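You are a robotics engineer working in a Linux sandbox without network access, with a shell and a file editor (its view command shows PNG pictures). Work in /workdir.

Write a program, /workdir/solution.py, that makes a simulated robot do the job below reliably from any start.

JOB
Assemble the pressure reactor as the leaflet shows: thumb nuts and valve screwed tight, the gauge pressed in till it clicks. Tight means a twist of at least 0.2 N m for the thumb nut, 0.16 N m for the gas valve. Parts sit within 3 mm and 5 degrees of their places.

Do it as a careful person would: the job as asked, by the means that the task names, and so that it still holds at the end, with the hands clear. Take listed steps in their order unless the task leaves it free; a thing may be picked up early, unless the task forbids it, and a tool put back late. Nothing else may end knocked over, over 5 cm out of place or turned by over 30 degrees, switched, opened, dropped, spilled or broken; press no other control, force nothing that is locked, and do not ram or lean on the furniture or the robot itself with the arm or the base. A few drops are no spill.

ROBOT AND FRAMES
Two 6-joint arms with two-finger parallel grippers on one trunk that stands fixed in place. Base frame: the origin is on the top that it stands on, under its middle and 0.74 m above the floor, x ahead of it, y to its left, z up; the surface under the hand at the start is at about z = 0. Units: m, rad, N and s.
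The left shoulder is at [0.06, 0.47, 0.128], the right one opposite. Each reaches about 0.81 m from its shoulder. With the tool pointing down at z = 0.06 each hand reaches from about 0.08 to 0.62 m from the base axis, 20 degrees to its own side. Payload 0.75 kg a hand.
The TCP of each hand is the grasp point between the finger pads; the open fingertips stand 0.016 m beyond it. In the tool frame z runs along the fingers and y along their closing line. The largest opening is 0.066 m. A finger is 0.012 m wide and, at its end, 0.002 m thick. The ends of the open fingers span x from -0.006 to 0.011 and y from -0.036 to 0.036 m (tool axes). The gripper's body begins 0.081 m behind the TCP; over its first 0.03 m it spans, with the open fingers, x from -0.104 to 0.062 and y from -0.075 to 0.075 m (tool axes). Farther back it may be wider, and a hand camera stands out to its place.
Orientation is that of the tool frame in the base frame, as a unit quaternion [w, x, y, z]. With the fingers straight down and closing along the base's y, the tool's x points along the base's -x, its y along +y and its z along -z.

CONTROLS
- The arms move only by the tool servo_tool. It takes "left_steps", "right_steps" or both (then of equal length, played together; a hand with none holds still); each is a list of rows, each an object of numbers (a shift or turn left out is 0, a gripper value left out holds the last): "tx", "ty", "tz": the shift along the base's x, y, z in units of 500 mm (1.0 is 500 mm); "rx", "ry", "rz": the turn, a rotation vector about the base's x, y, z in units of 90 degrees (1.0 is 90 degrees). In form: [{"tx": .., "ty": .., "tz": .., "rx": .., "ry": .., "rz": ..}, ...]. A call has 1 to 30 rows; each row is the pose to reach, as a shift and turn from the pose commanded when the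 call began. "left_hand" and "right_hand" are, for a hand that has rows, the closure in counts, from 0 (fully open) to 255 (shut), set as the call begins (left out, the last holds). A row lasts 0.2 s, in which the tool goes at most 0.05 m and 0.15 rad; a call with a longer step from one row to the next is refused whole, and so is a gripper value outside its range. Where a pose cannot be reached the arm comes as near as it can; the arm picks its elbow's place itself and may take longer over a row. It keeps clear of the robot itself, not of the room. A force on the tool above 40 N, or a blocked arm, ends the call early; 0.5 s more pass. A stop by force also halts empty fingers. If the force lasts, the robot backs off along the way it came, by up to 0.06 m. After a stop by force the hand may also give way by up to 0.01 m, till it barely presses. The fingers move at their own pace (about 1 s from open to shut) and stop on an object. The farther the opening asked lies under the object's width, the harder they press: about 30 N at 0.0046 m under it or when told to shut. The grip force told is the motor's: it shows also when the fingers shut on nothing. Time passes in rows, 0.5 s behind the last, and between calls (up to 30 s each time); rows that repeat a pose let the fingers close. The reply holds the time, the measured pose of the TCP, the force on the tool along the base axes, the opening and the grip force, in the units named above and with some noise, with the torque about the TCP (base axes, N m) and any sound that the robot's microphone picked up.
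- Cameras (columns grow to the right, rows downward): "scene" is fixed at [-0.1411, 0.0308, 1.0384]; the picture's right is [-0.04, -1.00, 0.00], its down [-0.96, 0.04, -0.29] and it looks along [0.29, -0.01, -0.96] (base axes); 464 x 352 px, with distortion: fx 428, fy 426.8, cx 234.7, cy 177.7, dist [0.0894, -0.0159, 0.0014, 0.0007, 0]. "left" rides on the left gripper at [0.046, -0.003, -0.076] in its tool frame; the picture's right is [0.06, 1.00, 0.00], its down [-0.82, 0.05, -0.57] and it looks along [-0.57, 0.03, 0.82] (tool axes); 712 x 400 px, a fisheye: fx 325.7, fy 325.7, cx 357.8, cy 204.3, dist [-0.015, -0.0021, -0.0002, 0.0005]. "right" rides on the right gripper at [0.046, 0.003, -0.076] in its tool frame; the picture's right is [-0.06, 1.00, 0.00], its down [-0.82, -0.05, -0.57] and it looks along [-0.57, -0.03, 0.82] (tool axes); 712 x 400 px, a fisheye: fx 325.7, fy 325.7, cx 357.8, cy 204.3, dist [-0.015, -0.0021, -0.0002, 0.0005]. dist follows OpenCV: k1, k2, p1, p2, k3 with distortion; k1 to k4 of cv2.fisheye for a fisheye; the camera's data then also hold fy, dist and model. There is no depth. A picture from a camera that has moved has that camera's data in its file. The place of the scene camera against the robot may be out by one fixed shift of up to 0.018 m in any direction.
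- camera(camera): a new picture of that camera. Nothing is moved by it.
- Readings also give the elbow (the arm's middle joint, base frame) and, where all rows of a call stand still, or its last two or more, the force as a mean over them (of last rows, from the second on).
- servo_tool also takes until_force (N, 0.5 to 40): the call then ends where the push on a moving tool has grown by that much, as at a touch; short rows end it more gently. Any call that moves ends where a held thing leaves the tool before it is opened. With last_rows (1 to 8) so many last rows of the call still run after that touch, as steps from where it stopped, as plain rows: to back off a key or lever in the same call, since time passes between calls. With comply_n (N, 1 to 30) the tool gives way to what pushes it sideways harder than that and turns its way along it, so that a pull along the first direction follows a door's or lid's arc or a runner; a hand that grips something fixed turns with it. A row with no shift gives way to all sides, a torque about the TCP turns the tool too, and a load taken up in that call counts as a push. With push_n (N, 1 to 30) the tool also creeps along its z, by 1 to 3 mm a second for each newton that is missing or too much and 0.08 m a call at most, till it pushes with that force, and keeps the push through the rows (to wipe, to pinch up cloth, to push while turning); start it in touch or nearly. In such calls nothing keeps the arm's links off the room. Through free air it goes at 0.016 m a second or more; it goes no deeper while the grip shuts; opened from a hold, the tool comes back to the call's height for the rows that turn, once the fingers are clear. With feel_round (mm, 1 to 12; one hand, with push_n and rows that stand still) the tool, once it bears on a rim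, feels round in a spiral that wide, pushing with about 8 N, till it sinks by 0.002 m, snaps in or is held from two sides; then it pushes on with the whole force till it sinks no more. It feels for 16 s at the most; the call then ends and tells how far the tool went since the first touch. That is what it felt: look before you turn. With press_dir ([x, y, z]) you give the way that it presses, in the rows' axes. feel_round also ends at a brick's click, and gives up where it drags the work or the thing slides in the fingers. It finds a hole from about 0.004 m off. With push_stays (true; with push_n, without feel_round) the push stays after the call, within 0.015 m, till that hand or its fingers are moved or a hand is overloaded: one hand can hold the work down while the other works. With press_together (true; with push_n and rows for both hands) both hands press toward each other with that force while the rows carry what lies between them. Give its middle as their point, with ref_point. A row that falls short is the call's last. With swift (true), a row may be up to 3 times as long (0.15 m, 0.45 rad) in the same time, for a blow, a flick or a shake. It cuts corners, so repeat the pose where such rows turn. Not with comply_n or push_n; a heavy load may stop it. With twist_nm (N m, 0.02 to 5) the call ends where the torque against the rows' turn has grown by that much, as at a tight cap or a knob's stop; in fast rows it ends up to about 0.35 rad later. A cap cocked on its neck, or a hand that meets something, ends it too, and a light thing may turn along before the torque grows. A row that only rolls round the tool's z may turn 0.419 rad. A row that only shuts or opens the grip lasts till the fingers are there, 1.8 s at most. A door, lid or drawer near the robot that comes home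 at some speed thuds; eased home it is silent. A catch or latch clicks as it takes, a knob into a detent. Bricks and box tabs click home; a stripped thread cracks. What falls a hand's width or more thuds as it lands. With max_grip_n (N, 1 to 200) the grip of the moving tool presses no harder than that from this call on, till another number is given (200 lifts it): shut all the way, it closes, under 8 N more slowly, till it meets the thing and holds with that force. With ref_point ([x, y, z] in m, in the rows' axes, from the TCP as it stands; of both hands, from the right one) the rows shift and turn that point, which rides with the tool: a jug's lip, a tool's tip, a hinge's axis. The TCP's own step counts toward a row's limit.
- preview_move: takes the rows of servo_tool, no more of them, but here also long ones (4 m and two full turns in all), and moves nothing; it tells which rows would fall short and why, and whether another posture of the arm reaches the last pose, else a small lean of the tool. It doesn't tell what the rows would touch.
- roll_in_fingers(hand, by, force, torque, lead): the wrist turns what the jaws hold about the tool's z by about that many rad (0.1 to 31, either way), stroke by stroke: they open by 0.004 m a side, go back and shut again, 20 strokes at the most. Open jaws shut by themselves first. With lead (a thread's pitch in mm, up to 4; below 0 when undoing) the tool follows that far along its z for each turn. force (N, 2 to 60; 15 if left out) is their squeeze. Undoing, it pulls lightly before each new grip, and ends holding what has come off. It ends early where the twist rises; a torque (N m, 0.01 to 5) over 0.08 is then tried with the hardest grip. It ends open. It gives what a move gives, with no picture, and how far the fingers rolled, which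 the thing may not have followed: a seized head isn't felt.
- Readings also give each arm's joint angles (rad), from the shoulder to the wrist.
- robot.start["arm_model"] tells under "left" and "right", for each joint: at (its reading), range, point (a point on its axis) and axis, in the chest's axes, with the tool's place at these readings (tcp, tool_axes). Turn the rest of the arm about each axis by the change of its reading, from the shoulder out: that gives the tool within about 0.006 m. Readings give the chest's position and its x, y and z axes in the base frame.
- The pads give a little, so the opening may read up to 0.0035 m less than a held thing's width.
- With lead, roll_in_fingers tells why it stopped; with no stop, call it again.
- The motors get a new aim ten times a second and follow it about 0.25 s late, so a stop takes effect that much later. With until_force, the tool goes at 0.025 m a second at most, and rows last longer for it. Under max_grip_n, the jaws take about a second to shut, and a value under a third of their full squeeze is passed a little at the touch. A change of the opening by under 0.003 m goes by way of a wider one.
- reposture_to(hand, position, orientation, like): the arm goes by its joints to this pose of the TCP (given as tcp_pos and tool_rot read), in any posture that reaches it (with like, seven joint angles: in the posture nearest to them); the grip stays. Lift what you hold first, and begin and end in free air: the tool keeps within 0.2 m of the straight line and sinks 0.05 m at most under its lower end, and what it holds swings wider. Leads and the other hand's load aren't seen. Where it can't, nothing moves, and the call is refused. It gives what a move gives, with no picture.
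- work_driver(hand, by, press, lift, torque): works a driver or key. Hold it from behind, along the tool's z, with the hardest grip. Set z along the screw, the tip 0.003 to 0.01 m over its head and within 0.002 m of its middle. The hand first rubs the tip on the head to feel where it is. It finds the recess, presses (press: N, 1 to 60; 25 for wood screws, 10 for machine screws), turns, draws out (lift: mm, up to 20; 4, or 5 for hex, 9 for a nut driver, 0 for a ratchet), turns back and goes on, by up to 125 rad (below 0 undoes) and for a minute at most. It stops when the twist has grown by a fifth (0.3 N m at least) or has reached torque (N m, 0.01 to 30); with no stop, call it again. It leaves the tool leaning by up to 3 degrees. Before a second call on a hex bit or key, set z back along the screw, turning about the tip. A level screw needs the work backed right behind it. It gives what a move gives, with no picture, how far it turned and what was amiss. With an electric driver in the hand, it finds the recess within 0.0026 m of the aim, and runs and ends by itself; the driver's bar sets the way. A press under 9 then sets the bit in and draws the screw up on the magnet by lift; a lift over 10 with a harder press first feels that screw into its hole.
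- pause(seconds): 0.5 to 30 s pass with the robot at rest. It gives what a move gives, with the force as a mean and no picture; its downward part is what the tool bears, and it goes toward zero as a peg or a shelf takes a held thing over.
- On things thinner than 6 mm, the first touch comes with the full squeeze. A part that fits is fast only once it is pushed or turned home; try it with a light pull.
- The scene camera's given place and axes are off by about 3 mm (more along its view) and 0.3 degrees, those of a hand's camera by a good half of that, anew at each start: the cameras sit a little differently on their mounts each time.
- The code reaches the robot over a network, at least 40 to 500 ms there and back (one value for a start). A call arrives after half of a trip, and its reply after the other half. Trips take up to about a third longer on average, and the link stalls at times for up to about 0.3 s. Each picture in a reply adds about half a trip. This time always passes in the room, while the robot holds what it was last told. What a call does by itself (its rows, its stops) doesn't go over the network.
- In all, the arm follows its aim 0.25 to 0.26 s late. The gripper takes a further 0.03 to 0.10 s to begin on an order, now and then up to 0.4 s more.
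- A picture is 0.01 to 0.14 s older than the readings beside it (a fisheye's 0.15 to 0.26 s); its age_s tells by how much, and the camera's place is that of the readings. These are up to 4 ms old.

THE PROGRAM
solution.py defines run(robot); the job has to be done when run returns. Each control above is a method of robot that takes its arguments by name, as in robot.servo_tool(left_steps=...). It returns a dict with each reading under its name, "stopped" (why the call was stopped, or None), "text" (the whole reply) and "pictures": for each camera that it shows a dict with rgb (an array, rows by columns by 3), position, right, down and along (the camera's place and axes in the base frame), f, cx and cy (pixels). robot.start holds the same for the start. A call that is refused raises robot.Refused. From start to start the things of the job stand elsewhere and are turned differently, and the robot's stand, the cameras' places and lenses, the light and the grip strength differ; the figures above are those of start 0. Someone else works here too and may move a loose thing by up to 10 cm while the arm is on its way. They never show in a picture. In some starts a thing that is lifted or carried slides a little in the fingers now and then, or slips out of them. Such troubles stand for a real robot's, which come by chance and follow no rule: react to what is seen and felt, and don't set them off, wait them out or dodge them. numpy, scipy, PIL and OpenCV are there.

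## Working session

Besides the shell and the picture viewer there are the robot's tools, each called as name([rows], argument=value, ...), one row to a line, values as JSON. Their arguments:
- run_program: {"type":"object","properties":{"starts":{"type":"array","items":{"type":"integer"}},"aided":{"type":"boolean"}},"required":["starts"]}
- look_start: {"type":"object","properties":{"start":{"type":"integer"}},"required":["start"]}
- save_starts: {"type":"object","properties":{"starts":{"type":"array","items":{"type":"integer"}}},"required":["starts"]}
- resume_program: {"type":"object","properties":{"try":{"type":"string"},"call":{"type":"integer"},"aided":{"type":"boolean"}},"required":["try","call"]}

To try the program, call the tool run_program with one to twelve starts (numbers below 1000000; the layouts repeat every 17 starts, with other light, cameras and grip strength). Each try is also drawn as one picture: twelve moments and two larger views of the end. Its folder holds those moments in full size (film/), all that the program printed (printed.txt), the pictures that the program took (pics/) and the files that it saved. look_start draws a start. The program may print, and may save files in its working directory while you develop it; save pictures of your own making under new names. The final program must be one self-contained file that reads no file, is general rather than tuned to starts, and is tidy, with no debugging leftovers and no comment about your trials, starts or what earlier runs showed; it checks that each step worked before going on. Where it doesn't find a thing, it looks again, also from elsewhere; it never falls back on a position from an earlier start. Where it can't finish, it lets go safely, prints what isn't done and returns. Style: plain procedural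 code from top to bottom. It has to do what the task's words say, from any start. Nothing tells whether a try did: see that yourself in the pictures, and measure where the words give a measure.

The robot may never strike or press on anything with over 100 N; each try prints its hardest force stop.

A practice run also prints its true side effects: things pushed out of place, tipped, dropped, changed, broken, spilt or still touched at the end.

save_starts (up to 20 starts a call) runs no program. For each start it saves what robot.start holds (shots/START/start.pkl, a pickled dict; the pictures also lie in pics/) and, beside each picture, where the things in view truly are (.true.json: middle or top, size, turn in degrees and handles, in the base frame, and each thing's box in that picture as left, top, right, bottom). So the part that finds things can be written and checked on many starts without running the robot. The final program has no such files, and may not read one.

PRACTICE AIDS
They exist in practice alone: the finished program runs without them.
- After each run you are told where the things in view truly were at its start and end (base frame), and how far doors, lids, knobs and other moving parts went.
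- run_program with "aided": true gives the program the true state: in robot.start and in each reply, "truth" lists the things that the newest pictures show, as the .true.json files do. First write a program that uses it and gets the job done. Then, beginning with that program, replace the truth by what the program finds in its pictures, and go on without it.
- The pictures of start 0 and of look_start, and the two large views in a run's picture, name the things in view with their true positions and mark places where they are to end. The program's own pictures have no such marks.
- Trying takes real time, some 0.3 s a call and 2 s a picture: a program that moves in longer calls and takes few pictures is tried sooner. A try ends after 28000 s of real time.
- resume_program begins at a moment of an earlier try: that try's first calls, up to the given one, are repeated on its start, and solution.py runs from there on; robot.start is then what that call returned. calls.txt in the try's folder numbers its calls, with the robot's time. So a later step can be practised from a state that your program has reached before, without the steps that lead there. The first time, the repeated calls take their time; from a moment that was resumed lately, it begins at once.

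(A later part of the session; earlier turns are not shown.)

```bash
cd /workdir && wc -l src/*.py && cat src/j_plan.py && cat tmp/t43.py
```

```text
  149 src/a_geom.py
  144 src/b_shapes.py
  122 src/c_camera.py
  164 src/d_fit.py
  164 src/e_find.py
  142 src/f_clear.py
  212 src/g_motion.py
   92 src/h_look.py
   71 src/i_stock.py
  225 src/j_plan.py
  300 src/k_handle.py
  120 src/l_screw.py
   62 src/m_main.py
 1967 total


# ---------------------------------------------------------------- choosing grasps

GRASP = np.dtype([("hand", "U5"), ("tool", float, (4, 4)), ("width", float), ("opening", float), ("cost", float), ("load", float)])
# Where parts can be held: a frame whose z is the feature's axis, its width and how far the fingertips go past its
# middle (in mm), a cost, and the azimuths of its flats if it isn't round.
HOLDS = {
    "liner": [(shift(0, 0, 0.077), 44, 11, 0, None), (shift(0, 0, 0.04), 44, 11, 0.9, None)],
    "lid": [(shift(0, 0, 0.011), 44, 4, 0, None), (shift(0, 0, 0.007), 44, 4, 0.6, None)],
    "gasket": [(shift(0, 0, 0.003), 58, 6, 0, None), (shift(0, 0, 0.003), 58, 2.5, 0.6, None)],
    "head": [(shift(0, 0, 0.0175), 52, 5, 0, None)],
    "nut": [(shift(0, 0, 0.025), 25.2, 7, 0, None), (shift(0, 0, 0.009), 16, 5, 0.5, None),
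            (shift(0, 0, 0.0155) @ SIDEWAYS, 31, 5, 0.9, (90, 270))],
    "valve": [(shift(0, 0, 0.033), 25.2, 8, 0, (0, 180)), (shift(0, 0, 0.052), 18, 5, 0.3, None),
              (shift(0, 0, 0.007), 18, 5, 1.2, None), (shift(0.0255, 0, 0.0315) @ SIDEWAYS, 18.4, 5, 1.5, None)],
    "gauge": [(shift(0, 0, 0.05), 21.6, 8, 0, (90, 270)), (shift(0, 0, 0.05) @ SIDEWAYS, 49.6, 6, 0.4, None),
              (shift(0, 0, 0.018), 15.2, 5, 1.2, None)],
}


def grasps(kind, fineness=1):
    """Grasps for a kind of part. Each comes with the fingers well open, and at a higher cost narrow and shallow."""
    found = []
    for frame, width, depth, cost, flats in HOLDS[kind]:
        pitch, azimuth = grid(np.arange(-168, 181, 12 / fineness), flats or np.arange(0, 360, 15 / fineness))
        fingers = hand_balls(width * MM)
        for play, reach, extra in ((8, depth, 0), (4.5, 0.6 * depth, 0.3)):
            tools = frame @ turn(2, np.array(azimuth) * DEG) @ turn(1, pitch * DEG) @ DOWN @ shift(0, 0, (reach - 16) * MM)
            tools = tools[(distance(SHAPES[kind], apply(tools, fingers[:, :3])) - fingers[:, 3]).min(1) > -1.2 * MM]
            found += [(h, T, width * MM, min(width + 2 * play, 66) * MM, cost + extra + 1.2 * slant, MASS.get(kind, 0))
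                      for h in HANDS for T, slant in zip(tools, tilt(tools @ DOWN))]
    return np.array(found, GRASP)


GRASPS = {kind: grasps(kind) for kind in HOLDS}
TRIED = {name: [] for name in PARTS}
PLAY = 9 * MM
# Heights of a part's foot over the reactor's: where it first touches, where it is let go, and where it ends.
HEIGHTS = {"liner": (0.112, 0.056, 0.032), "lid": (0.123, 0.118, 0.117), "gasket": (0.132, 0.12, 0.112),
           "head": (0.14, 0.118, 0.118), "nut": (0.14, 0.134, 0.1265), "valve": (0.16, 0.154, 0.149),
           "gauge": (0.209, 0.198, 0.198)}
SEATS = {name: STUDS[NUTS.index(name)] if name in NUTS else np.eye(4) for name in PARTS}
ANY_HEADING = attitudes([0], range(0, 360, 15))
HEADINGS = dict(head=attitudes([0], range(0, 360, 90)), gauge=attitudes([0], [180]))
# Ways to put a part down: its tilt and spin as it is let go, the tilt that it then topples to, and how far it drops.
UPRIGHT, LYING = [(0, 0, 0, 0)], [(90, spin, 90, 0) for spin in range(0, 360, 30)]
RESTING = dict(nut=UPRIGHT + LYING + [(110, spin, 90, 0) for spin in range(0, 360, 60)],
               liner=UPRIGHT + LYING, valve=UPRIGHT + LYING[3::3],
               lid=UPRIGHT + [(180, 0, 180, 0)] + [(72, spin, 0, 0.03) for spin in range(0, 360, 30)],
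               gauge=LYING[::6] + [(65, 90, 65, 0), (65, 270, 65, 0), (15, 180, 90, 0), (25, 180, 90, 0)])


def seat_of(name):
    """The foot of the upright line on which a part belongs."""
    return THINGS["reactor"]["pose"] @ SEATS[name]


def goals_of(name):
    """The poses at which a part may be let go on the reactor, and how far over them it is brought first."""
    touch, release, _ = HEIGHTS[kind_of(name)]
    return seat_of(name) @ shift(release * Z) @ HEADINGS.get(name, ANY_HEADING), max(touch, 0.13) + 0.03 - release


def reserve(q, load=0):
    """How far postures are from the joints' limits, from stretched ones and from all that the shoulder can lift:
    1 is ample, 0 or less too near."""
    limits = np.minimum(q - LOW, HIGH - q).min(-1) - 0.15
    least = np.min([limits / 0.3, (q[..., 2] - UPPER_BEND - 17 * DEG) / (15 * DEG), (q[..., 4] - 0.35) / 0.25], 0)
    if load > 0.3:
        able = least > 0
        least[able] = np.minimum(least[able], (10.5 - np.abs(weight_torque("right", q[able], load)[:, 1])) / 0.6)
    return np.minimum(np.nan_to_num(least), 1)


def ease(poses, options, solids, rise, play=None):
    """For each pose of a part and each grasp: the room and reach for coming to it and rising from it, up to 2, or -inf."""
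    tools, scores = poses[:, None] @ options["tool"], np.full((len(poses), len(options)), -np.inf)
    openings = options["opening"] if play is None else options["width"] + play
    for h, opening in set(zip(options["hand"], openings)):
        where = np.nonzero((options["hand"] == h) & (openings == opening) & (reserve(solve_arm(h, tools)) > 0))
        T = tools[where]
        q = reading(h, np.array([T, T @ shift(0, 0, -0.02), T @ shift(0, 0, -0.045), shift(rise * Z) @ T]))
        reach = reserve(q, options["load"][0]).min(0)
        gap = np.where(reach > 0, 0.008, 0)
        for postures in q[:3]:
            able = gap > 1.5 * MM
            gap[able] = np.minimum(gap[able], room(h, postures[able], hand_balls(opening), solids))
        scores[where] = np.where(gap > 1.5 * MM, gap / 0.008 + reach, -np.inf)
    return scores


def placings(name, options, others):
    """For each grasp, how well it serves to put a part on the reactor."""
    goals, rise = goals_of(name)
    if name in HEADINGS:
        return ease(goals, options, others, rise, PLAY).max(0)
    traits = np.c_[options["hand"] == "left", options["width"], options["tool"][:, 2]].round(4) + 0.0
    _, first, alike = np.unique(traits, axis=0, return_index=True, return_inverse=True)
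    return ease(goals, options[first], others, rise, PLAY).max(0)[alike]


def free_spots(thing, others):
    """Places on the bench that are well clear of everything else, those near the middle first."""
    spots = np.transpose(grid(np.arange(0.08, 0.44, 0.02), np.arange(-0.34, 0.35, 0.02), [STATE["level"]]))
    size = 0.8 * norm(points_of(thing) - middle(thing)).max()
    gaps = np.min([distance(others, spots + height * Z) for height in (0.006, 0.05, 0.11)], 0) - size
    merit, chosen = np.where(gaps > 0.012, 4 * np.minimum(gaps, 0.07) - norm(spots - [0.2, 0, 0]), -np.inf), []
    while len(chosen) < 10 and np.isfinite(merit.max()):
        chosen.append(spots[merit.argmax()])
        merit[norm(spots - chosen[-1]) < 0.07] = -np.inf
    return np.reshape(chosen, (-1, 3))


def rough_gaps(solids, points):
    """Distances from points to the solids, looked up in a coarse grid."""
    cells, where = np.unique(np.round(points / 0.02 + 64).astype(int) @ [128 * 128, 128, 1], return_inverse=True)
    return distance(solids, (np.transpose(np.unravel_index(cells, (128,) * 3)) - 64) * 0.02)[where].reshape(points.shape[:-1])


def shortlist(frames, rest, options, scores, solids):
    """For each place on the bench, the grasps that promise most by their scores, the reach and the rough room."""
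    balls, promise = hand_balls(options["width"].min() + PLAY), np.full((len(frames), len(options)), -np.inf)
    above = (apply(rest @ options["tool"], balls[:, :3])[..., 2] - balls[:, 3]).min(1) > 1.5 * MM
    bulk = balls[[-22, -13, -12, -11, -6, -5, -3, -1]]
    for h in HANDS:
        able = np.flatnonzero(above & np.isfinite(scores) & (options["hand"] == h))
        tools = frames[:, None] @ rest @ options["tool"][able]
        reach = reserve(solve_arm(h, shift(0.03 * Z) @ tools), options["load"][0])
        f, k = np.nonzero(reach > 0)
        gaps = (rough_gaps(solids, apply(tools[f, k], bulk[:, :3])) - bulk[:, 3]).min(1)
        promise[f, able[k]] = np.where(gaps > 0, reach[f, k] + scores[able[k]] + np.minimum(gaps / 0.03, 1) - 1, -np.inf)
    return np.argsort(-promise, 1)[:, :20:2], promise.max(1)


def relay(thing, options, picks, places, others):
    """The grasp and the place on the bench by which a part gets nearest to being put on the reactor, and their score."""
    kind, spots, ideas = thing["kind"], free_spots(thing, others), []
    places, frames = places - options["cost"], (pose(p=spots)[:, None] @ ANY_HEADING).reshape(-1, 4, 4)
    for lean, spin, toppled, drop in RESTING.get(kind, UPRIGHT):
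        release, rest = (resting(kind, T) for T in attitudes([lean, toppled], [0], [spin]))
        first, there = shortlist(frames, shift(drop * Z) @ release, options, picks, others)
        second, onward = shortlist(frames, rest, options, places, others)
        order = np.argsort(-np.minimum(there, 2) - np.maximum(onward, -3))
        ideas += [(frames[k] @ shift(drop * Z) @ release, frames[k] @ rest, first[k], second[k], 0.5 * (lean != toppled))
                  for k in order[:20:2] if np.isfinite(there[k])]
    best = (-np.inf, None, None)
    for goal, end, first, second, cost in ideas:
        there = np.minimum(picks[first] + ease(goal[None], options[first], others, 0.04)[0], 2.5)
        onward = (places[second] + ease(end[None], options[second], others, 0.05)[0]).max()
        score = min(there.max(), onward) if np.isfinite(onward) else there.max() - 9 + (end[2, 2] > thing["pose"][2, 2] + 0.3)
        if score - cost > best[0]:
            best = (score - cost, options[first[there.argmax()]], goal)
    return best


def pickings(name, options):
    """For each grasp, how well it serves to take a part from where it lies; those like earlier tries count less."""
    thing = THINGS[name]
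    afloat = lowest(solids_of([thing])) - STATE["level"]
    brushing = 2 * MM - afloat * (afloat < 7 * MM)  # the fingertips may brush what the part lies on
    scores = ease((shift(brushing * Z) @ thing["pose"])[None], options, surroundings(), 0.05)[0]
    for T in TRIED[name]:
        scores -= 0.7 * np.exp(-norm(difference(thing["pose"] @ options["tool"], T) / np.repeat([0.5, 0.025], 3)) ** 2)
    return scores


def plan(name):
    """A grasp for a part (None if there is none), and a place on the bench if it has to be put down and taken anew on its way."""
    thing = THINGS[name]
    options, others = GRASPS[thing["kind"]], surroundings(without=[thing])
    picks = pickings(name, options)
    if picks.max() < 1.2:
        finer = grasps(thing["kind"], 3)
        scores = pickings(name, finer)
        best = np.argsort(-scores)[:60]
        options, picks = np.r_[options, finer[best]], np.r_[picks, scores[best]]
    places = placings(name, options, others)
    direct = picks + places - options["cost"]
    score, grasp, goal = (-np.inf, None, None) if direct.max() > 1.2 else relay(thing, options, picks - options["cost"] / 3, places, others)
    if score - 0.7 > direct.max():
        return grasp, goal
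    return options[direct.argmax()] if np.isfinite(direct.max()) else None, None


def as_held(h):
    """The grasp that a hand has now, as the only option."""
    return np.array([(h, inverse(HELD[h]["grasp"]), HELD[h]["width"], 0, 0, LOAD[h])], GRASP)


def place_for(h):
    """A pose on the bench at which a hand can let go of what it holds, if possible the one that it came from."""
    thing, others = HELD[h], surroundings(without=[HELD[h]])
    frames = (pose(p=free_spots(thing, others))[:, None] @ ANY_HEADING).reshape(-1, 4, 4)
    ways = [way for way in RESTING.get(thing["kind"], UPRIGHT) if way[0] == way[2]]
    rests = [resting(thing["kind"], attitudes([lean], [0], [spin])[0]) for lean, spin, _, _ in ways]
    goals = np.vstack([thing["origin"][None], *[frames @ rest for rest in rests]])
    scores = ease(shift(2 * MM * Z) @ goals, as_held(h), others, 0.04, PLAY)[:, 0] - 0.3 * tilt(goals)
    scores[0] += 1.2 if goals[0, 2, 3] < 0.08 else -np.inf
    return goals[np.argmax(scores + 0.6 * RANDOM.random(len(goals)) * (np.arange(len(goals)) > 0))]


def plan_shove(name):
    """How shut fingertips can move a part toward free bench, pushing it from behind or else pressed on its top:
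    a hand, its first pose, how far it presses down from there, and its way."""
    thing, others = THINGS[name], surroundings(without=[THINGS[name]])
    shape, points, eye = solids_of([thing]), apply(thing["pose"], inner_points(thing["kind"])), middle(thing) + Z
    tops = eye + unit(points - eye) * cast(shape, eye, unit(points - eye))[0][:, None]
    tops = tops[tops[:, 2] > tops[:, 2].max() - 2 * MM]
    crest = tops[np.argmax(distance(others, tops + 0.03 * Z) - 0.9 * norm(tops - tops.mean(0)))]
    ways = np.tile(0.05 * turn(2, np.arange(0, 360, 20) * DEG)[:, :3, 0], (2, 1))
    on_top, foot = np.arange(len(ways)) < len(ways) / 2, np.r_[points.mean(0)[:2], lowest(shape) + 6 * MM]
    behind = foot - unit(ways) * (((foot - points) @ unit(ways).T).max(0)[:, None] + 12 * MM)
    starts = np.where(on_top[:, None], crest + 5 * MM * Z, behind)
    ways *= np.where(on_top, 1, 1.25)[:, None]
    tools = attitudes([0, 15, 30, 45], range(0, 360, 45), range(0, 360, 45)) @ DOWN @ shift(0, 0, -0.016)
    options = np.array([(h, T, 0, 0, 0, 0) for h in HANDS for T in tools], GRASP)
    scores = np.minimum(ease(pose(p=starts), options, joined(others, shape), 0.04), ease(pose(p=starts + ways), options, others, 0.04))
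    open_way = np.min([distance(others, points + share * ways[:, None] + 2 * MM * Z) for share in (0.2, 0.5, 1)], (0, 2)) > -MM
    gain = np.where(open_way, 40 * distance(others, crest + 0.05 * unit(ways) + 0.03 * Z) - on_top, -np.inf)
    merit = scores + gain[:, None] - tilt(options["tool"] @ DOWN) + 0.4 * RANDOM.random(scores.shape)
    if not np.isfinite(merit.max()):
        raise Setback(f"the {name} can't be reached where it is")
    way, option = np.unravel_index(merit.argmax(), merit.shape)
    return str(options["hand"][option]), shift(starts[way]) @ options["tool"][option], 8 * MM * on_top[way], ways[way]
import sys; sys.path.insert(0,'/workdir')
from dev import *
c=state('042_start164','liner'); THINGS['lid']['pose']=shift(.078,.006,0)
for i in range(3):
    t0=time.process_time(); g,goal=plan('lid')
    if g is None: print(None, plan_shove('lid')); break
    T=THINGS['lid']['pose']@g['tool']; print(g['hand'],g['opening'],T[:3,:3].T.round(2).tolist(),goal is not None,own_room(g['hand'],reading(g['hand'],T)[None],hand_balls(g['opening'])),time.process_time()-t0); TRIED['lid'].append(T)
```

```bash
cd /workdir && cat src/f_clear.py src/g_motion.py
```

```text
# ---------------------------------------------------------------- keeping clear

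STATE, JOINTS, OPENING = dict(level=0.0, clicked=False, caution=9 * MM), {}, {}
HELD = {h: None for h in HANDS}
HAND_CORE = np.vstack([[[0, -23, -29], [0, 23, -29]], np.transpose(grid([-41, -10, 21], [-37, 0, 37], [-206, -99]))]) * MM
ARM_BASE = block((-143, 53), (-49, 49), (-185, -71), BLACK)
TRUNK = joined(drum(50, (0, 48), BLACK), drum(30, (48, 110), BLACK))


def tool(h):
    """Where the tool truly is."""
    return forward(h, bent(h, JOINTS[h]))


def reading(h, T):
    """The joint readings at which the tool truly has the poses T; NaN where the arm can't work."""
    true = q = solve_arm(h, T)
    for _ in range(3):
        q = q + true - bent(h, q)
    usable = ((q > LOW + 0.05) & (q < HIGH - 0.05)).all(-1) & (q[..., 2] > UPPER_BEND + 13 * DEG) & (q[..., 4] > 0.25)
    return np.where(usable[..., None], q, np.nan)


def hand_balls(opening):
    """Spheres (x, y, z and radius, in the tool's frame) that cover the hand, with a margin round its body."""
    z, side, across = grid([15, 11, 6, 0, -8, -18, -30, -45, -60], [-1, 1], [0, 0.5, 1])
    root = np.minimum((16 - z) / 66, 1)
    radius = 1 + 12 * root
    x = (1 - across) * (-6 - 20 * root + radius) + across * (6 + 26 * root - radius)
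    fingers = np.c_[x, side * (opening / MM / 2 + radius), z, radius]
    rail = np.transpose(grid([-13, 11], [-56, -28, 0, 28, 56], [-94], [30]))
    mount = np.transpose(grid([-93, -55], [-12, 12], [-116, -162], [40]))
    rest = [[46, 0, -98, 32], [52, 0, -125, 36], [0, 0, -140, 48], [0, 0, -200, 52]]
    return np.vstack([fingers, rail, mount, rest]) * MM


def load_balls(kind, grasp):
    """Spheres that cover a held thing; grasp is its pose in the tool's frame."""
    balls = []
    for solid in SHAPES[kind]:
        radius = min(solid["half"].min(), 0.012)
        spans = [np.linspace(radius - half, half - radius, int(np.ceil(half / max(radius, 0.007)))) for half in solid["half"]]
        centres = np.transpose(grid(*spans))
        if solid["round"]:
            centres[:, :2] *= np.minimum(1, (solid["half"][0] - radius) / (norm(centres[:, :2]) + 1e-9))[:, None]
        balls.append(np.c_[apply(grasp @ solid["pose"], centres), np.full(len(centres), radius)])
    return np.vstack(balls)


def carried(h):
    """Spheres over the hand as it is, with what it holds."""
    balls = hand_balls(OPENING[h])
    return balls if HELD[h] is None else np.vstack([balls, load_balls(HELD[h]["kind"], HELD[h]["grasp"])])


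def surroundings(h=None, without=()):
    """The solids in the room; for a hand also the other arm, but not its own load."""
    things = [thing for thing in THINGS.values() if not any(thing is skipped for skipped in (*without, HELD.get(h)))]
    shapes = [POLE, solids_of(things), *FURNITURE.values()]
    if h:
        other = OTHER[h]
        shapes += [placed(hand_shape(OPENING[other]), tool(other)), arm_shape(other, bent(other, JOINTS[other]))]
    return joined(*shapes)


def own_room(h, q, balls):
    """For each posture, how much nearer the robot lets a hand come to its trunk and to that arm's base and upper arm."""
    waist, _, _, T = links(h, np.nan_to_num(q))
    hand, upper_arm = apply(T, HAND_CORE) - SHOULDER[h], (waist @ turn(1, np.nan_to_num(q[:, 1])))[:, None, :3, 2]
    beside = hand - upper_arm * np.clip((hand * upper_arm).sum(-1, keepdims=True), 0.031, 0.33)
    trunk = distance(TRUNK, apply(T, balls[:, :3])) - balls[:, 3]
    return np.hstack([trunk, distance(ARM_BASE, hand) - 0.087, norm(beside) - 0.091]).min(1) - STATE["caution"]


def gaps_to(h, q, balls, solids):
    """For each posture, the arm's gaps to each solid, to the bench and to itself, up to 3 cm."""
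    waist, elbow, wrist, T = links(h, bent(h, np.nan_to_num(q)))
    arm = [elbow + share * (end - elbow) for end, shares in ((wrist, (0, 0.2, 0.4, 0.6, 0.8)), (waist, (0.25, 0.5))) for share in shares]
    centres = np.concatenate([apply(T, balls[:, :3]), np.stack(arm, 1)[..., :3, 3]], 1)
    radii, squares = np.r_[balls[:, 3], np.full(len(arm), 0.05)], norm(centres) ** 2
    gaps = np.c_[np.ones((len(q), len(solids))), (centres[..., 2] - radii).min(1) - STATE["level"], own_room(h, q, balls)]
    for solid, column in zip(solids[:, None], gaps.T):
        p, reach = solid["pose"][0, :3, 3], norm(solid["half"][0]) + radii + 0.03
        row, ball = np.nonzero(squares - 2 * (centres.reshape(-1, 3) @ p).reshape(squares.shape) + p @ p < reach ** 2)
        if len(row):
            np.minimum.at(column, row, distance(solid, centres[row, ball]) - radii[ball])
    return np.where(np.isnan(q).any(1, keepdims=True), -1, np.minimum(gaps, 0.03))


def room(h, q, balls, solids):
    return gaps_to(h, q, balls, solids).min(1)


def between(h, stops, step=0.035):
    """Postures along straight joint moves through the stops, at most a step apart and a matching turn."""
    path = [stops[0]]
    for start, end in zip(stops, stops[1:]):
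        T = forward(h, np.linspace(start, end, 9))
        ways = difference(T[1:], T[:-1])
        rows = int(8 * max(norm(ways[:, :3]).max() / 3.1, norm(ways[:, 3:]).max()) / step) + 1
        path.append(np.linspace(start, end, rows + 1)[1:])
    return np.vstack(path)


def escapes(h, q):
    """Postures by which the hand can leave a place: rising by the shoulder, backing along its fingers or rising straight."""
    T = forward(h, bent(h, q))
    backward, upward = reading(h, T @ pose(p=np.outer([-0.05, -0.11], Z))), reading(h, shift(0.12 * Z) @ T)
    lifted = q - np.outer([0, 0.12, 0.3, 0.55], np.eye(6)[1])
    return [stop for stop in (*lifted[:2], backward[0], lifted[2], upward, backward[1], lifted[3]) if not np.isnan(stop).any()]


def routes(h, start, goal):
    """Ways from one posture to another: direct, by the escapes at both ends, and by random detours."""
    first, last = escapes(h, start), escapes(h, goal)
    for i, j in sorted(zip(*grid(range(len(first)), range(len(last)))), key=sum):
        yield [start, first[i], last[j], goal]
    random = np.random.default_rng(0)
    for _ in range(50):
        detour = (start + goal) / 2 + random.normal([0, -0.3, 0, 0, 0, 0], [0.3, 0.3, 0.3, 0.4, 0.3, 1.0])
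        detour = np.clip(detour, np.maximum(LOW + 0.1, [-9, -9, 0.5, -9, 0.3, -9]), HIGH - 0.1)
        yield [start, random.choice(first), detour, random.choice(last), goal]


def route(h, goal):
    """A path to a posture that keeps 25 mm clear, or at least 10 mm, and less only near its ends; None if there is none."""
    start, balls, solids = JOINTS[h], carried(h), surroundings(h)
    at_ends = gaps_to(h, np.array([start, goal]), balls, solids)
    at_ends = np.minimum(at_ends, at_ends.min(1, keepdims=True).clip(min=3 * MM))
    ends, best, widest = forward(h, np.array([start, goal]))[:, :3, 3], None, 10 * MM
    for stops in routes(h, start, goal):
        path = between(h, stops)
        fine = np.vstack([path, (path[1:] + path[:-1]) / 2])
        gaps, away = gaps_to(h, fine, balls, solids), norm(forward(h, fine)[:, None, :3, 3] - ends)
        width = gaps[gaps < (at_ends + 0.15 * away[..., None]).min(1) - 2 * MM].min(initial=1)
        if width > 25 * MM:
            return path
        if width > widest + MM:
            best, widest = path, width
    return best


# ---------------------------------------------------------------- moving the arms

COMMAND, REACHED, BIAS, WAY = {}, {}, {}, {}
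IN_STEP = set()
ROW_NAMES, ROW_UNITS = ("rx", "ry", "rz", "tx", "ty", "tz"), np.repeat([np.pi / 2, 0.5], 3)


class Setback(Exception):
    """A step didn't work: the robot looks at how things stand and tries again."""


def joints_for(h, q, T):
    """Joint readings, refined by a finer reading of the tool's pose."""
    F, weights = forward(h, q), np.repeat([1 / 0.0006, 1 / 0.0001], 3)
    A = np.vstack([jacobian(h, q, F[:3, 3]) * weights[:, None], np.eye(6) / 0.001])
    return q + np.linalg.lstsq(A, np.r_[difference(T, F) * weights, np.zeros(6)], rcond=None)[0]


def take_readings(reply):
    STATE["reply"] = reply
    for h in HANDS:
        T = pose(Rotation.from_quat(np.roll(reply[h + "_tool_rot"], -1)).as_matrix(), reply[h + "_tcp_pos"])
        JOINTS[h], OPENING[h] = joints_for(h, np.delete(reply[h + "_joint angles"], 2), T), reply[h + "_opening"]
        if HELD[h]:
            HELD[h]["pose"] = tool(h) @ HELD[h]["grasp"]


def call(control, **arguments):
    try:
        reply = getattr(STATE["robot"], control)(**arguments)
    except STATE["robot"].Refused as refusal:
        IN_STEP.clear()
        raise Setback(f"{control} was refused: {refusal}")
    take_readings(reply)
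    STATE["clicked"] |= "click" in reply["text"] or "snap" in reply["text"]
    return reply


def friction(h, q):
    """How far each joint lags behind its aim while it moves."""
    return (np.array([0.18, 0.3, 0.42, 0.2, 0.22, 0.18]) + np.abs(weight_torque(h, q)) * [0, 0.125, 0, 0, 0, 0]) * DEG


def droop(h, q):
    return weight_torque(h, q) * [0, 0.23, 0.1, 0, 0, 0] * DEG


def draw_away(h):
    """Moves a hand that is too near the robot's body a little farther from it."""
    q, balls = JOINTS[h], hand_balls(OPENING[h])
    steps = 0.01 * np.array([X, -X, -Y, -Z]) @ np.eye(3, 6)
    for _ in range(15):
        if own_room(h, q[None], balls)[0] < 3 * MM:
            q = q + steps[own_room(h, q + steps, balls).argmax()]
    if q is not JOINTS[h]:
        send(h, between(h, [COMMAND[h], q + np.sign(q - JOINTS[h]) * friction(h, q) - droop(h, q)])[1:])


def get_in_step(h):
    """Commands the posture that the arm has, so that the pose that rows start from is known exactly."""
    if h in COMMAND:
        draw_away(h)
    q = JOINTS[h] - droop(h, JOINTS[h])
    T = forward(h, q)
    call("reposture_to", hand=h, position=T[:3, 3].tolist(), like=np.insert(q, 2, 0).tolist(),
         orientation=np.roll(Rotation.from_matrix(T[:3, :3]).as_quat(), 1).tolist())
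    COMMAND[h], REACHED[h], BIAS[h], WAY[h] = q, JOINTS[h], np.zeros(6), np.zeros(6)
    IN_STEP.add(h)


def send(h, aims, **options):
    """Plays joint aims as rows. Tells whether they all ran."""
    rows = difference(forward(h, np.array(aims)), forward(h, COMMAND[h])) / ROW_UNITS
    reply = call("servo_tool", **{h + "_steps": [dict(zip(ROW_NAMES, row)) for row in rows.tolist()]}, **options)
    cut_short = bool(reply["stopped"]) or "out of reach" in reply["text"]
    COMMAND[h], REACHED[h] = JOINTS[h] if cut_short else aims[-1], JOINTS[h]
    if cut_short:
        IN_STEP.clear()
    if "robot's body" in reply["text"]:
        expected = own_room(h, JOINTS[h][None], hand_balls(OPENING[h]))[0]
        STATE["caution"] += (max(expected, 0) + 2 * MM) * (expected < 0.02)
    if "left the tool" in str(reply["stopped"]):
        raise Setback("a part slipped out of the fingers")
    return not cut_short


def drive(h, path, touching=False, **options):
    """Leads the joints along a path of readings, aiming past it by the lag that friction and weight cause."""
    start = last = JOINTS[h]
    lead = np.clip(COMMAND[h] - start + droop(h, start) - BIAS[h], -friction(h, start), friction(h, start))
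    aims = []
    for q in path:
        lead = np.where(np.abs(q - last) > 0.04 * DEG, np.sign(q - last) * friction(h, q), lead)
        aims.append(q + lead - droop(h, q) + BIAS[h])
        last = q
    aims, WAY[h] = between(h, [COMMAND[h], *aims], 0.047)[1:], lead / friction(h, last)
    if not all(send(h, aims[k:k + 30], **options) for k in range(0, len(aims), 30)):
        return False
    if not touching:
        q, limit = JOINTS[h], friction(h, JOINTS[h])
        lag = COMMAND[h] - q + droop(h, q) - BIAS[h]
        went = (q - start) * np.sign(lead) > 0.15 * DEG
        BIAS[h] = 0.85 * BIAS[h] + np.where(went, 0.45 * (lag - lead), 0.5 * (lag - 0.9 * np.clip(lag, -limit, limit)))
        if np.abs(BIAS[h]).max() > 2.5 * DEG:
            IN_STEP.discard(h)
            return False
    return True


def travel(h, goal, **options):
    """Takes the arm through free air to a posture."""
    for _ in range(2):
        if h not in IN_STEP:
            get_in_step(h)
        path = None if np.isnan(goal).any() else route(h, goal)
        if path is None:
            raise Setback(f"the {h} arm has no free way")
        if drive(h, [path[:2].mean(0), *path[1:], goal], **options):
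            return
    raise Setback(f"the {h} arm was held up on its way")


def along(h, T, step):
    """Postures along the straight line from the tool's pose to another."""
    start, way = tool(h), difference(T, tool(h))
    rows = int(max(norm(way[3:]) / step, norm(way[:3]) / 0.08)) + 1
    path = reading(h, np.array([nudged(start, way * (k + 1) / rows, start[:3, 3]) for k in range(rows)]))
    if np.isnan(path).any():
        raise Setback(f"the {h} arm is at the end of its reach")
    return path


def glide(h, T, step=0.01, **options):
    return drive(h, along(h, T, step), **options)


def miss_at(h, T, point):
    """The turn, and the shift of a point on the tool, that are left to a pose."""
    return difference(T @ shift(point), tool(h) @ shift(point))


def nudge(h, T, point=(0, 0, 0), step=5 * MM):
    """One short step toward a pose, aimed for a point on the tool. Joints that needn't turn are eased, so that they stay."""
    q, miss, weights = JOINTS[h], miss_at(h, T, point), np.repeat([1 / (0.5 * DEG), 1 / (0.15 * MM)], 3)
    miss = np.r_[0.5 * miss[:3], 0.6 * miss[3:5], np.clip(0.8 * miss[5], -step, step)]
    A, drag = jacobian(h, bent(h, q), (tool(h) @ shift(point))[:3, 3]) * weights[:, None], friction(h, q)
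    change, least = np.zeros(6), np.array([0.03, 0.03, 0.06, 0.1, 0.06, 0.3]) * DEG
    for _ in range(3):
        reluctance = np.where(change * WAY[h] < 0, drag / (0.35 * DEG) ** 2, 1 / (3 * DEG))
        change = np.linalg.lstsq(np.vstack([A, np.diag(reluctance)]), np.r_[miss * weights, np.zeros(6)], rcond=None)[0]
    way = np.where(np.abs(change) > least, np.sign(change), 0.5 * WAY[h])
    aim = COMMAND[h] + q - REACHED[h] + change + 0.7 * (way - WAY[h]) * drag
    WAY[h] = way
    if not send(h, between(h, [COMMAND[h], aim], 0.047)[1:]):
        raise Setback(f"the {h} hand met something")


def settle(h, T, across=1 * MM, height=1.5 * MM, point=(0, 0, 0)):
    """Brings the tool to a pose near by, with corrections till it is within the bounds."""
    if norm(miss_at(h, T, point)[3:]) > 6 * MM and not glide(h, T):
        raise Setback(f"the {h} hand met something")
    for _ in range(5):
        miss = miss_at(h, T, point)
        if norm(miss[3:5]) < across and abs(miss[5]) < height and norm(miss[:3]) < 1.5 * DEG:
            return
        nudge(h, T, point)
        if norm(np.array(STATE["reply"][h + "_contact_force"])) > 20:
            return


def eased(h):
    """The aim at which no joint is pressed to turn either way."""
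    WAY[h] = np.zeros(6)
    return JOINTS[h] - droop(h, JOINTS[h]) + BIAS[h]


def ease_off(h):
    send(h, between(h, [COMMAND[h], eased(h)], 0.047)[1:])


def jaws(h, opening):
    """The option that sets the fingers to an opening."""
    return {h + "_hand": int(np.clip((0.066 - opening) / 0.000262, 0, 255))}


def set_fingers(h, opening):
    send(h, [COMMAND[h]], **jaws(h, opening))


def poised(position, heading, slope=66 * DEG):
    """Tool poses whose camera looks along a heading and down by a slope; at 66 degrees the fingers point down."""
    return pose(p=position) @ turn(2, heading) @ turn(1, slope - 66 * DEG) @ DOWN


def park(h):
    """Takes a hand up and aside, out of the other's way."""
    side = -SIGN[h]
    if norm(tool(h)[:3, 3] - [0.17, side * 0.31, 0.27]) > 0.02:
        travel(h, reading(h, poised([0.17, side * 0.31, 0.27], -side * 30 * DEG)))
    if not HELD[h] and OPENING[h] < 0.06:
        set_fingers(h, 0.066)


def make_way(h):
    """Parks the other hand, and this one before it if it is in the way."""
    try:
        park(OTHER[h])
    except Setback:
        park(h)
        park(OTHER[h])
```

```bash
cd /workdir && cat src/k_handle.py
```

```text
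# ---------------------------------------------------------------- picking and placing

SEATED, BARE_REACTOR = {}, SHAPES["reactor"]


def all_but(*things):
    return [other for other in THINGS.values() if not any(other is thing for thing in things)]


def on_seat(name):
    """Whether a part was last on the upright line on which it belongs."""
    return name in THINGS and norm((THINGS[name]["pose"] - seat_of(name))[:2, 3]) < 12 * MM


def confirm(thing, views):
    """Corrects a resting thing's pose by new pictures; a setback if they don't show it there."""
    trial = body(thing["kind"], thing["pose"], resting_doubt(thing["pose"], 4 * MM))
    fit_widely(trial, views, [4, 3, 2.5, 2, 1.5, 1.2, 1.2, 1.2], all_but(thing))
    if trial["match"] < 0.42:
        thing["lost"] = True
        raise Setback(f"the {thing['kind']} isn't where it was")
    thing["pose"] = trial["pose"]


def grip(h, width):
    """Shuts the fingers; tells whether they hold something that wide."""
    set_fingers(h, 0)
    return -5 * MM < OPENING[h] - width < 4 * MM


def back_off(h, far=0.045):
    """Draws the hand back along its fingers, or as much of that as the arm can."""
    for share in (1, 0.6, 0.3):
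        T = tool(h) @ shift(0, 0, -share * far)
        if not np.isnan(reading(h, T)).any():
            return glide(h, T, touching=True)
    return False


def let_go(h):
    if HELD[h]:
        HELD[h].pop("grasp")
    HELD[h], LOAD[h] = None, 0.0
    set_fingers(h, OPENING[h] + PLAY + 2 * MM)
    back_off(h)


def pick(name, grasp):
    """Looks at a part, takes it with a grasp and lifts it."""
    thing, h = THINGS[name], str(grasp["hand"])
    TRIED[name].append(thing["pose"] @ grasp["tool"])
    make_way(h)
    before = grasp["tool"] @ shift(0, 0, -0.045)
    coming = dict(pose=thing["pose"] @ before @ MOUNT[h])
    views = look_at(h, points_of(thing), solids_of(all_but(thing)), (0.16, 0.2, 0.25), (35, 50, 65), [coming])
    if views:
        confirm(thing, views)
    travel(h, reading(h, thing["pose"] @ before), **jaws(h, grasp["opening"]))
    confirm(thing, views + [photograph(h)])
    settle(h, thing["pose"] @ before, 2 * MM, 4 * MM)
    T = thing["pose"] @ grasp["tool"]
    settle(h, T, 1 * MM, 1 * MM)
    if norm(np.array(STATE["reply"][h + "_contact_force"])) > 12:
        ease_off(h)
    if (np.abs((inverse(tool(h)) @ T)[:3, 3]) > np.array([4.5, 3.5, 5.5]) * MM).any() or not grip(h, grasp["width"]):
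        set_fingers(h, grasp["opening"])
        back_off(h)
        thing["lost"] = True
        raise Setback(f"the fingers missed the {name}")
    offset = (inverse(tool(h)) @ T)[:3, 3] * [1, 0, 1]
    thing.update(grasp=shift(offset) @ inverse(grasp["tool"]), width=OPENING[h], name=name, origin=thing["pose"])
    HELD[h], LOAD[h] = thing, grasp["load"]
    glide(h, shift(0.05 * Z) @ tool(h), touching=True)
    check_hold(h)


def check_hold(h):
    if OPENING[h] < HELD[h]["width"] - 6 * MM:
        raise Setback(f"the {HELD[h]['kind']} slipped out")


def holding(h, T):
    """The tool's pose at which the thing in the hand has a pose."""
    return T @ inverse(HELD[h]["grasp"])


def put_down(h, goal):
    """Sets the thing in the hand on the bench."""
    thing = HELD[h]
    make_way(h)
    travel(h, reading(h, holding(h, shift(0.04 * Z) @ goal)))
    check_hold(h)
    thing["doubt"] = [0.02] * 3 + [2 * MM] * 3
    fit([thing], [photograph(h)], [3, 2, 1.5, 1.2], all_but(thing))
    thing["grasp"] = inverse(tool(h)) @ thing["pose"]
    settle(h, holding(h, shift(6 * MM * Z) @ goal), 2 * MM, 3 * MM)
    glide(h, holding(h, shift(-2.5 * MM * Z) @ goal), 3 * MM, touching=True)
    thing["lost"] = True
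    let_go(h)


def dislodge(name):
    """Moves a part that can't be grasped where it lies out into the open."""
    h, T, press, way = plan_shove(name)
    make_way(h)
    travel(h, reading(h, T @ shift(0, 0, -0.045)), **jaws(h, 2 * MM))
    THINGS[name]["lost"] = True
    settle(h, T)
    if glide(h, shift(-press * Z) @ T, 3 * MM, touching=True):
        glide(h, shift(way - press * Z) @ T, 5 * MM, touching=True)
    back_off(h)


def set_seated(name, T):
    """Makes a part, at a pose relative to its seat, one with the reactor's shape; None takes it off again."""
    THINGS.pop(name, None)
    if T is None:
        THINGS[name] = body(kind_of(name), seat_of(name) @ SEATED.pop(name))
    else:
        SEATED[name] = T
    SHAPES["reactor"] = joined(BARE_REACTOR, *[placed(SHAPES[kind_of(part)], SEATS[part] @ place) for part, place in SEATED.items()])


def side_views(h, name, count):
    """Pictures that the other hand takes of a part's seat, from the side; with a count of 0, one from where it is."""
    helper, views = OTHER[h], []
    line = apply(seat_of(name), np.outer(HEIGHTS[kind_of(name)][0] + np.arange(-8, 26, 4) * MM, Z))
    for shunned in (tool(h)[:3, 1], unit(np.cross(tool(h)[:3, 1], Z)))[:count]:
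        taken = [*views, dict(pose=shift(line[0] + shunned))]
        views += look_at(helper, line, surroundings(helper, [THINGS.get(name)]), (0.17, 0.21, 0.26), (6, 16, 28), taken)
    return [dict(view, doubt=[0.007] * 3 + [3 * MM] * 3, drift=forward(h, bent(h, view["q"][h])) @ inverse(tool(h)))
            for view in views or [photograph(helper)]]


def fit_reactor(views):
    """Finds the reactor's pose as the arm that took the last picture has it, and the other camera's places."""
    reactor = THINGS["reactor"]
    reactor.update(pose=STATE["reactor"], doubt=[0.006, 0.006, 0.012] + [3 * MM] * 3)
    fit_widely(reactor, views, [5, 4, 3, 2.5, 2, 1.5], all_but(reactor))
    if reactor["match"] < 0.35 or norm(difference(reactor["pose"], STATE["reactor"])[3:]) > 16 * MM:
        reactor["pose"] = STATE["reactor"]
        raise Setback("the reactor doesn't show well enough")


def measure(h, name, count):
    """Finds how the part in the hand and the reactor lie to each other."""
    reactor, part = THINGS["reactor"], HELD[h]
    views = side_views(h, name, count) + [photograph(h)]
    check_hold(h)
    fit_reactor(views)
    part["doubt"] = [0.07 if count else 0.012] * 3 + [3 * MM] * 3
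    sunk = np.vstack([AROUND, np.outer([-12, -18], Z) * MM])
    fit_widely(part, [dict(view, doubt=None) for view in views], [5, 4, 3, 2.5, 2, 2], all_but(part), sunk[:9 if count else 1])
    fit([reactor, part], views, [2, 1.5, 1.2, 1.2], all_but(reactor, part))
    if part["match"] < 0.35:
        raise Setback(f"the {name} doesn't sit well in the fingers")
    part["grasp"] = inverse(tool(h)) @ part["pose"]


def height_of(thing):
    return (inverse(THINGS["reactor"]["pose"]) @ thing["pose"])[2, 3]


def bring(h, name):
    """Carries the part in the hand over its seat. Gives the heading that it is to have there."""
    part, (goals, rise) = HELD[h], goals_of(name)
    over, others = reading(h, holding(h, shift(rise * Z) @ goals)), surroundings(without=[part])
    tight = ease(shift(3 * MM * Z) @ goals, as_held(h), others, rise - 3 * MM, 4 * MM) - 2
    scores = np.maximum(ease(goals, as_held(h), others, rise, PLAY), tight)[:, 0] - 0.03 * norm(np.nan_to_num(over) - JOINTS[h])
    if name == "valve":
        scores -= 0.4 * np.abs(wrap(yaw(ANY_HEADING) + 82 * DEG))
    best = np.argmax(scores)
    if not np.isfinite(scores[best]):
        raise Setback(f"the {name} can't be put in as it is held")
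    travel(h, over[best])
    check_hold(h)
    return HEADINGS.get(name, ANY_HEADING)[best]


def lower(h, line, height, patience=7 * MM):
    """Lowers the part in the hand along a line in short steps, to a height or till it has stood fast for a while."""
    part, stalled = HELD[h], 0
    for _ in range(30):
        before = height_of(part)
        if before < height + 0.7 * MM or stalled > patience or STATE["clicked"]:
            return
        nudge(h, holding(h, line @ shift((before - 5 * MM) * Z)), part["grasp"][:3, 3], 2 * MM)
        check_hold(h)
        if before < HEIGHTS[part["kind"]][0] + 4 * MM:
            stalled = max(0, stalled + 2 * MM - 1.2 * (before - height_of(part)))


def lead_in(h, line):
    """Lowers the part in the hand onto its seat, and presses the gauge till it clicks. Tells whether it got there."""
    part = HELD[h]
    touch, release, _ = HEIGHTS[part["kind"]]
    STATE["clicked"] = False
    lower(h, line, touch - 5 * MM)
    if height_of(part) > touch - 3.5 * MM:
        return False
    if part["kind"] == "gauge":
        lower(h, line, release - 8 * MM, 22 * MM)
        if STATE["clicked"]:
            return True
        glide(h, shift(8 * MM * Z) @ tool(h), 4 * MM, touching=True)
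        STATE["clicked"] = height_of(part) < release + 3 * MM
        return STATE["clicked"]
    if height_of(part) > release + 10 * MM:
        glide(h, shift((release + 4 * MM - height_of(part)) * Z) @ tool(h), 4 * MM, touching=True)
    lower(h, line, release, 5 * MM)
    return height_of(part) < release + 3 * MM


def lift_off(h):
    """Lifts the part in the hand straight up, clear of its seat."""
    rise = HEIGHTS[HELD[h]["kind"]][0] + 10 * MM - height_of(HELD[h])
    glide(h, shift(max(rise, 0) * Z) @ tool(h), 4 * MM, touching=True)


def insert(h, name):
    """Leads the part in the hand onto its seat with light touches, looking between them."""
    part, touch = HELD[h], HEIGHTS[kind_of(name)][0]
    heading = bring(h, name)

    def hover(height):
        settle(h, holding(h, seat_of(name) @ heading @ shift(height * Z)), 1.5 * MM, 2.5 * MM, part["grasp"][:3, 3])

    hover(touch + 16 * MM)
    measure(h, name, 2)
    for tries in range(10):
        hover(touch + 7 * MM)
        measure(h, name, 2 * (tries % 4 == 3))
        if lead_in(h, seat_of(name) @ shift(turn(2, 2.4 * tries)[:3, 0] * 0.6 * MM * np.sqrt(max(tries - 1, 0))) @ heading):
            return ease_off(h)
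        lift_off(h)
    raise Setback(f"the {name} didn't go in")


def inspect(h, name, height, count):
    """Looks at a part that should be on its seat at a height. Gives its pose relative to the seat, or None."""
    heading = turn(2, yaw(inverse(seat_of(name)) @ THINGS[name]["pose"]))
    views = side_views(h, name, count) + [photograph(h)]
    set_seated(name, shift(height * Z) @ heading)
    try:
        fit_reactor(views)
    finally:
        set_seated(name, None)
    part, heights = THINGS[name], [height, *set(HEIGHTS[kind_of(name)]) - {height}]
    trials = [body(part["kind"], seat_of(name) @ shift(z * Z) @ heading, [0.04, 0.04, 0.1] + [2 * MM] * 3) for z in heights]
    for trial in trials:
        fit([trial], [dict(view, doubt=None) for view in views], [3, 2.5, 2, 1.5, 1.2, 1.2], all_but(part))
    best = max(trials, key=lambda trial: trial["match"] + 0.05 * (trial is trials[0]))
    part.update(lost=best["match"] < (0.5 if count else 0.6), pose=best["pose"])
    return None if part["lost"] else inverse(seat_of(name)) @ best["pose"]


def sits_right(h, name, top):
    """Looks, if need be from more sides, whether a part sits on its seat and no higher than top. If so, notes it."""
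    end, crown = HEIGHTS[kind_of(name)][2], -lowest(placed(SHAPES[kind_of(name)], DOWN)) * Z
    aside, lean = (np.inf, 15) if top > end else (3 * MM, 15 if name == "liner" else 5)
    for count in (0, 2):
        T = inspect(h, name, top, count)
        if T is not None:
            foot = apply(T, crown[None])[0] - crown
            if end - 2.5 * MM < foot[2] < top + 2.5 * MM and norm(foot[:2]) < aside and tilt(T) < lean * DEG:
                set_seated(name, shift(np.clip(foot[2], end, top) * Z) @ turn(2, yaw(T)))
                return True
    return False


def fetch(name):
    """Gets a part into a hand that can put it on the reactor, by way of the bench if need be. Gives that hand."""
    for _ in range(5):
        if THINGS.get(name, dict(lost=True)).get("lost"):
            search(name)
        grasp, stopover = plan(name)
        if grasp is None:
            dislodge(name)
            continue
        pick(name, grasp)
        if stopover is None:
            return str(grasp["hand"])
        put_down(str(grasp["hand"]), stopover)
    raise Setback(f"the {name} couldn't be turned the right way")


def put_on(name):
    """Puts a part on the reactor, lets go and checks that it sits there."""
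    _, release, end = HEIGHTS[kind_of(name)]
    top = release if kind_of(name) in THREADS else end
    h = next((h for h in HANDS if HELD[h]), None)
    if not h and on_seat(name) and (name != "gauge" or STATE["clicked"]) and sits_right(STATE["hand"], name, top):
        return
    h = STATE["hand"] = h or fetch(name)
    insert(h, name)
    let_go(h)
    if not sits_right(h, name, top):
        raise Setback(f"the {name} doesn't sit right")
```

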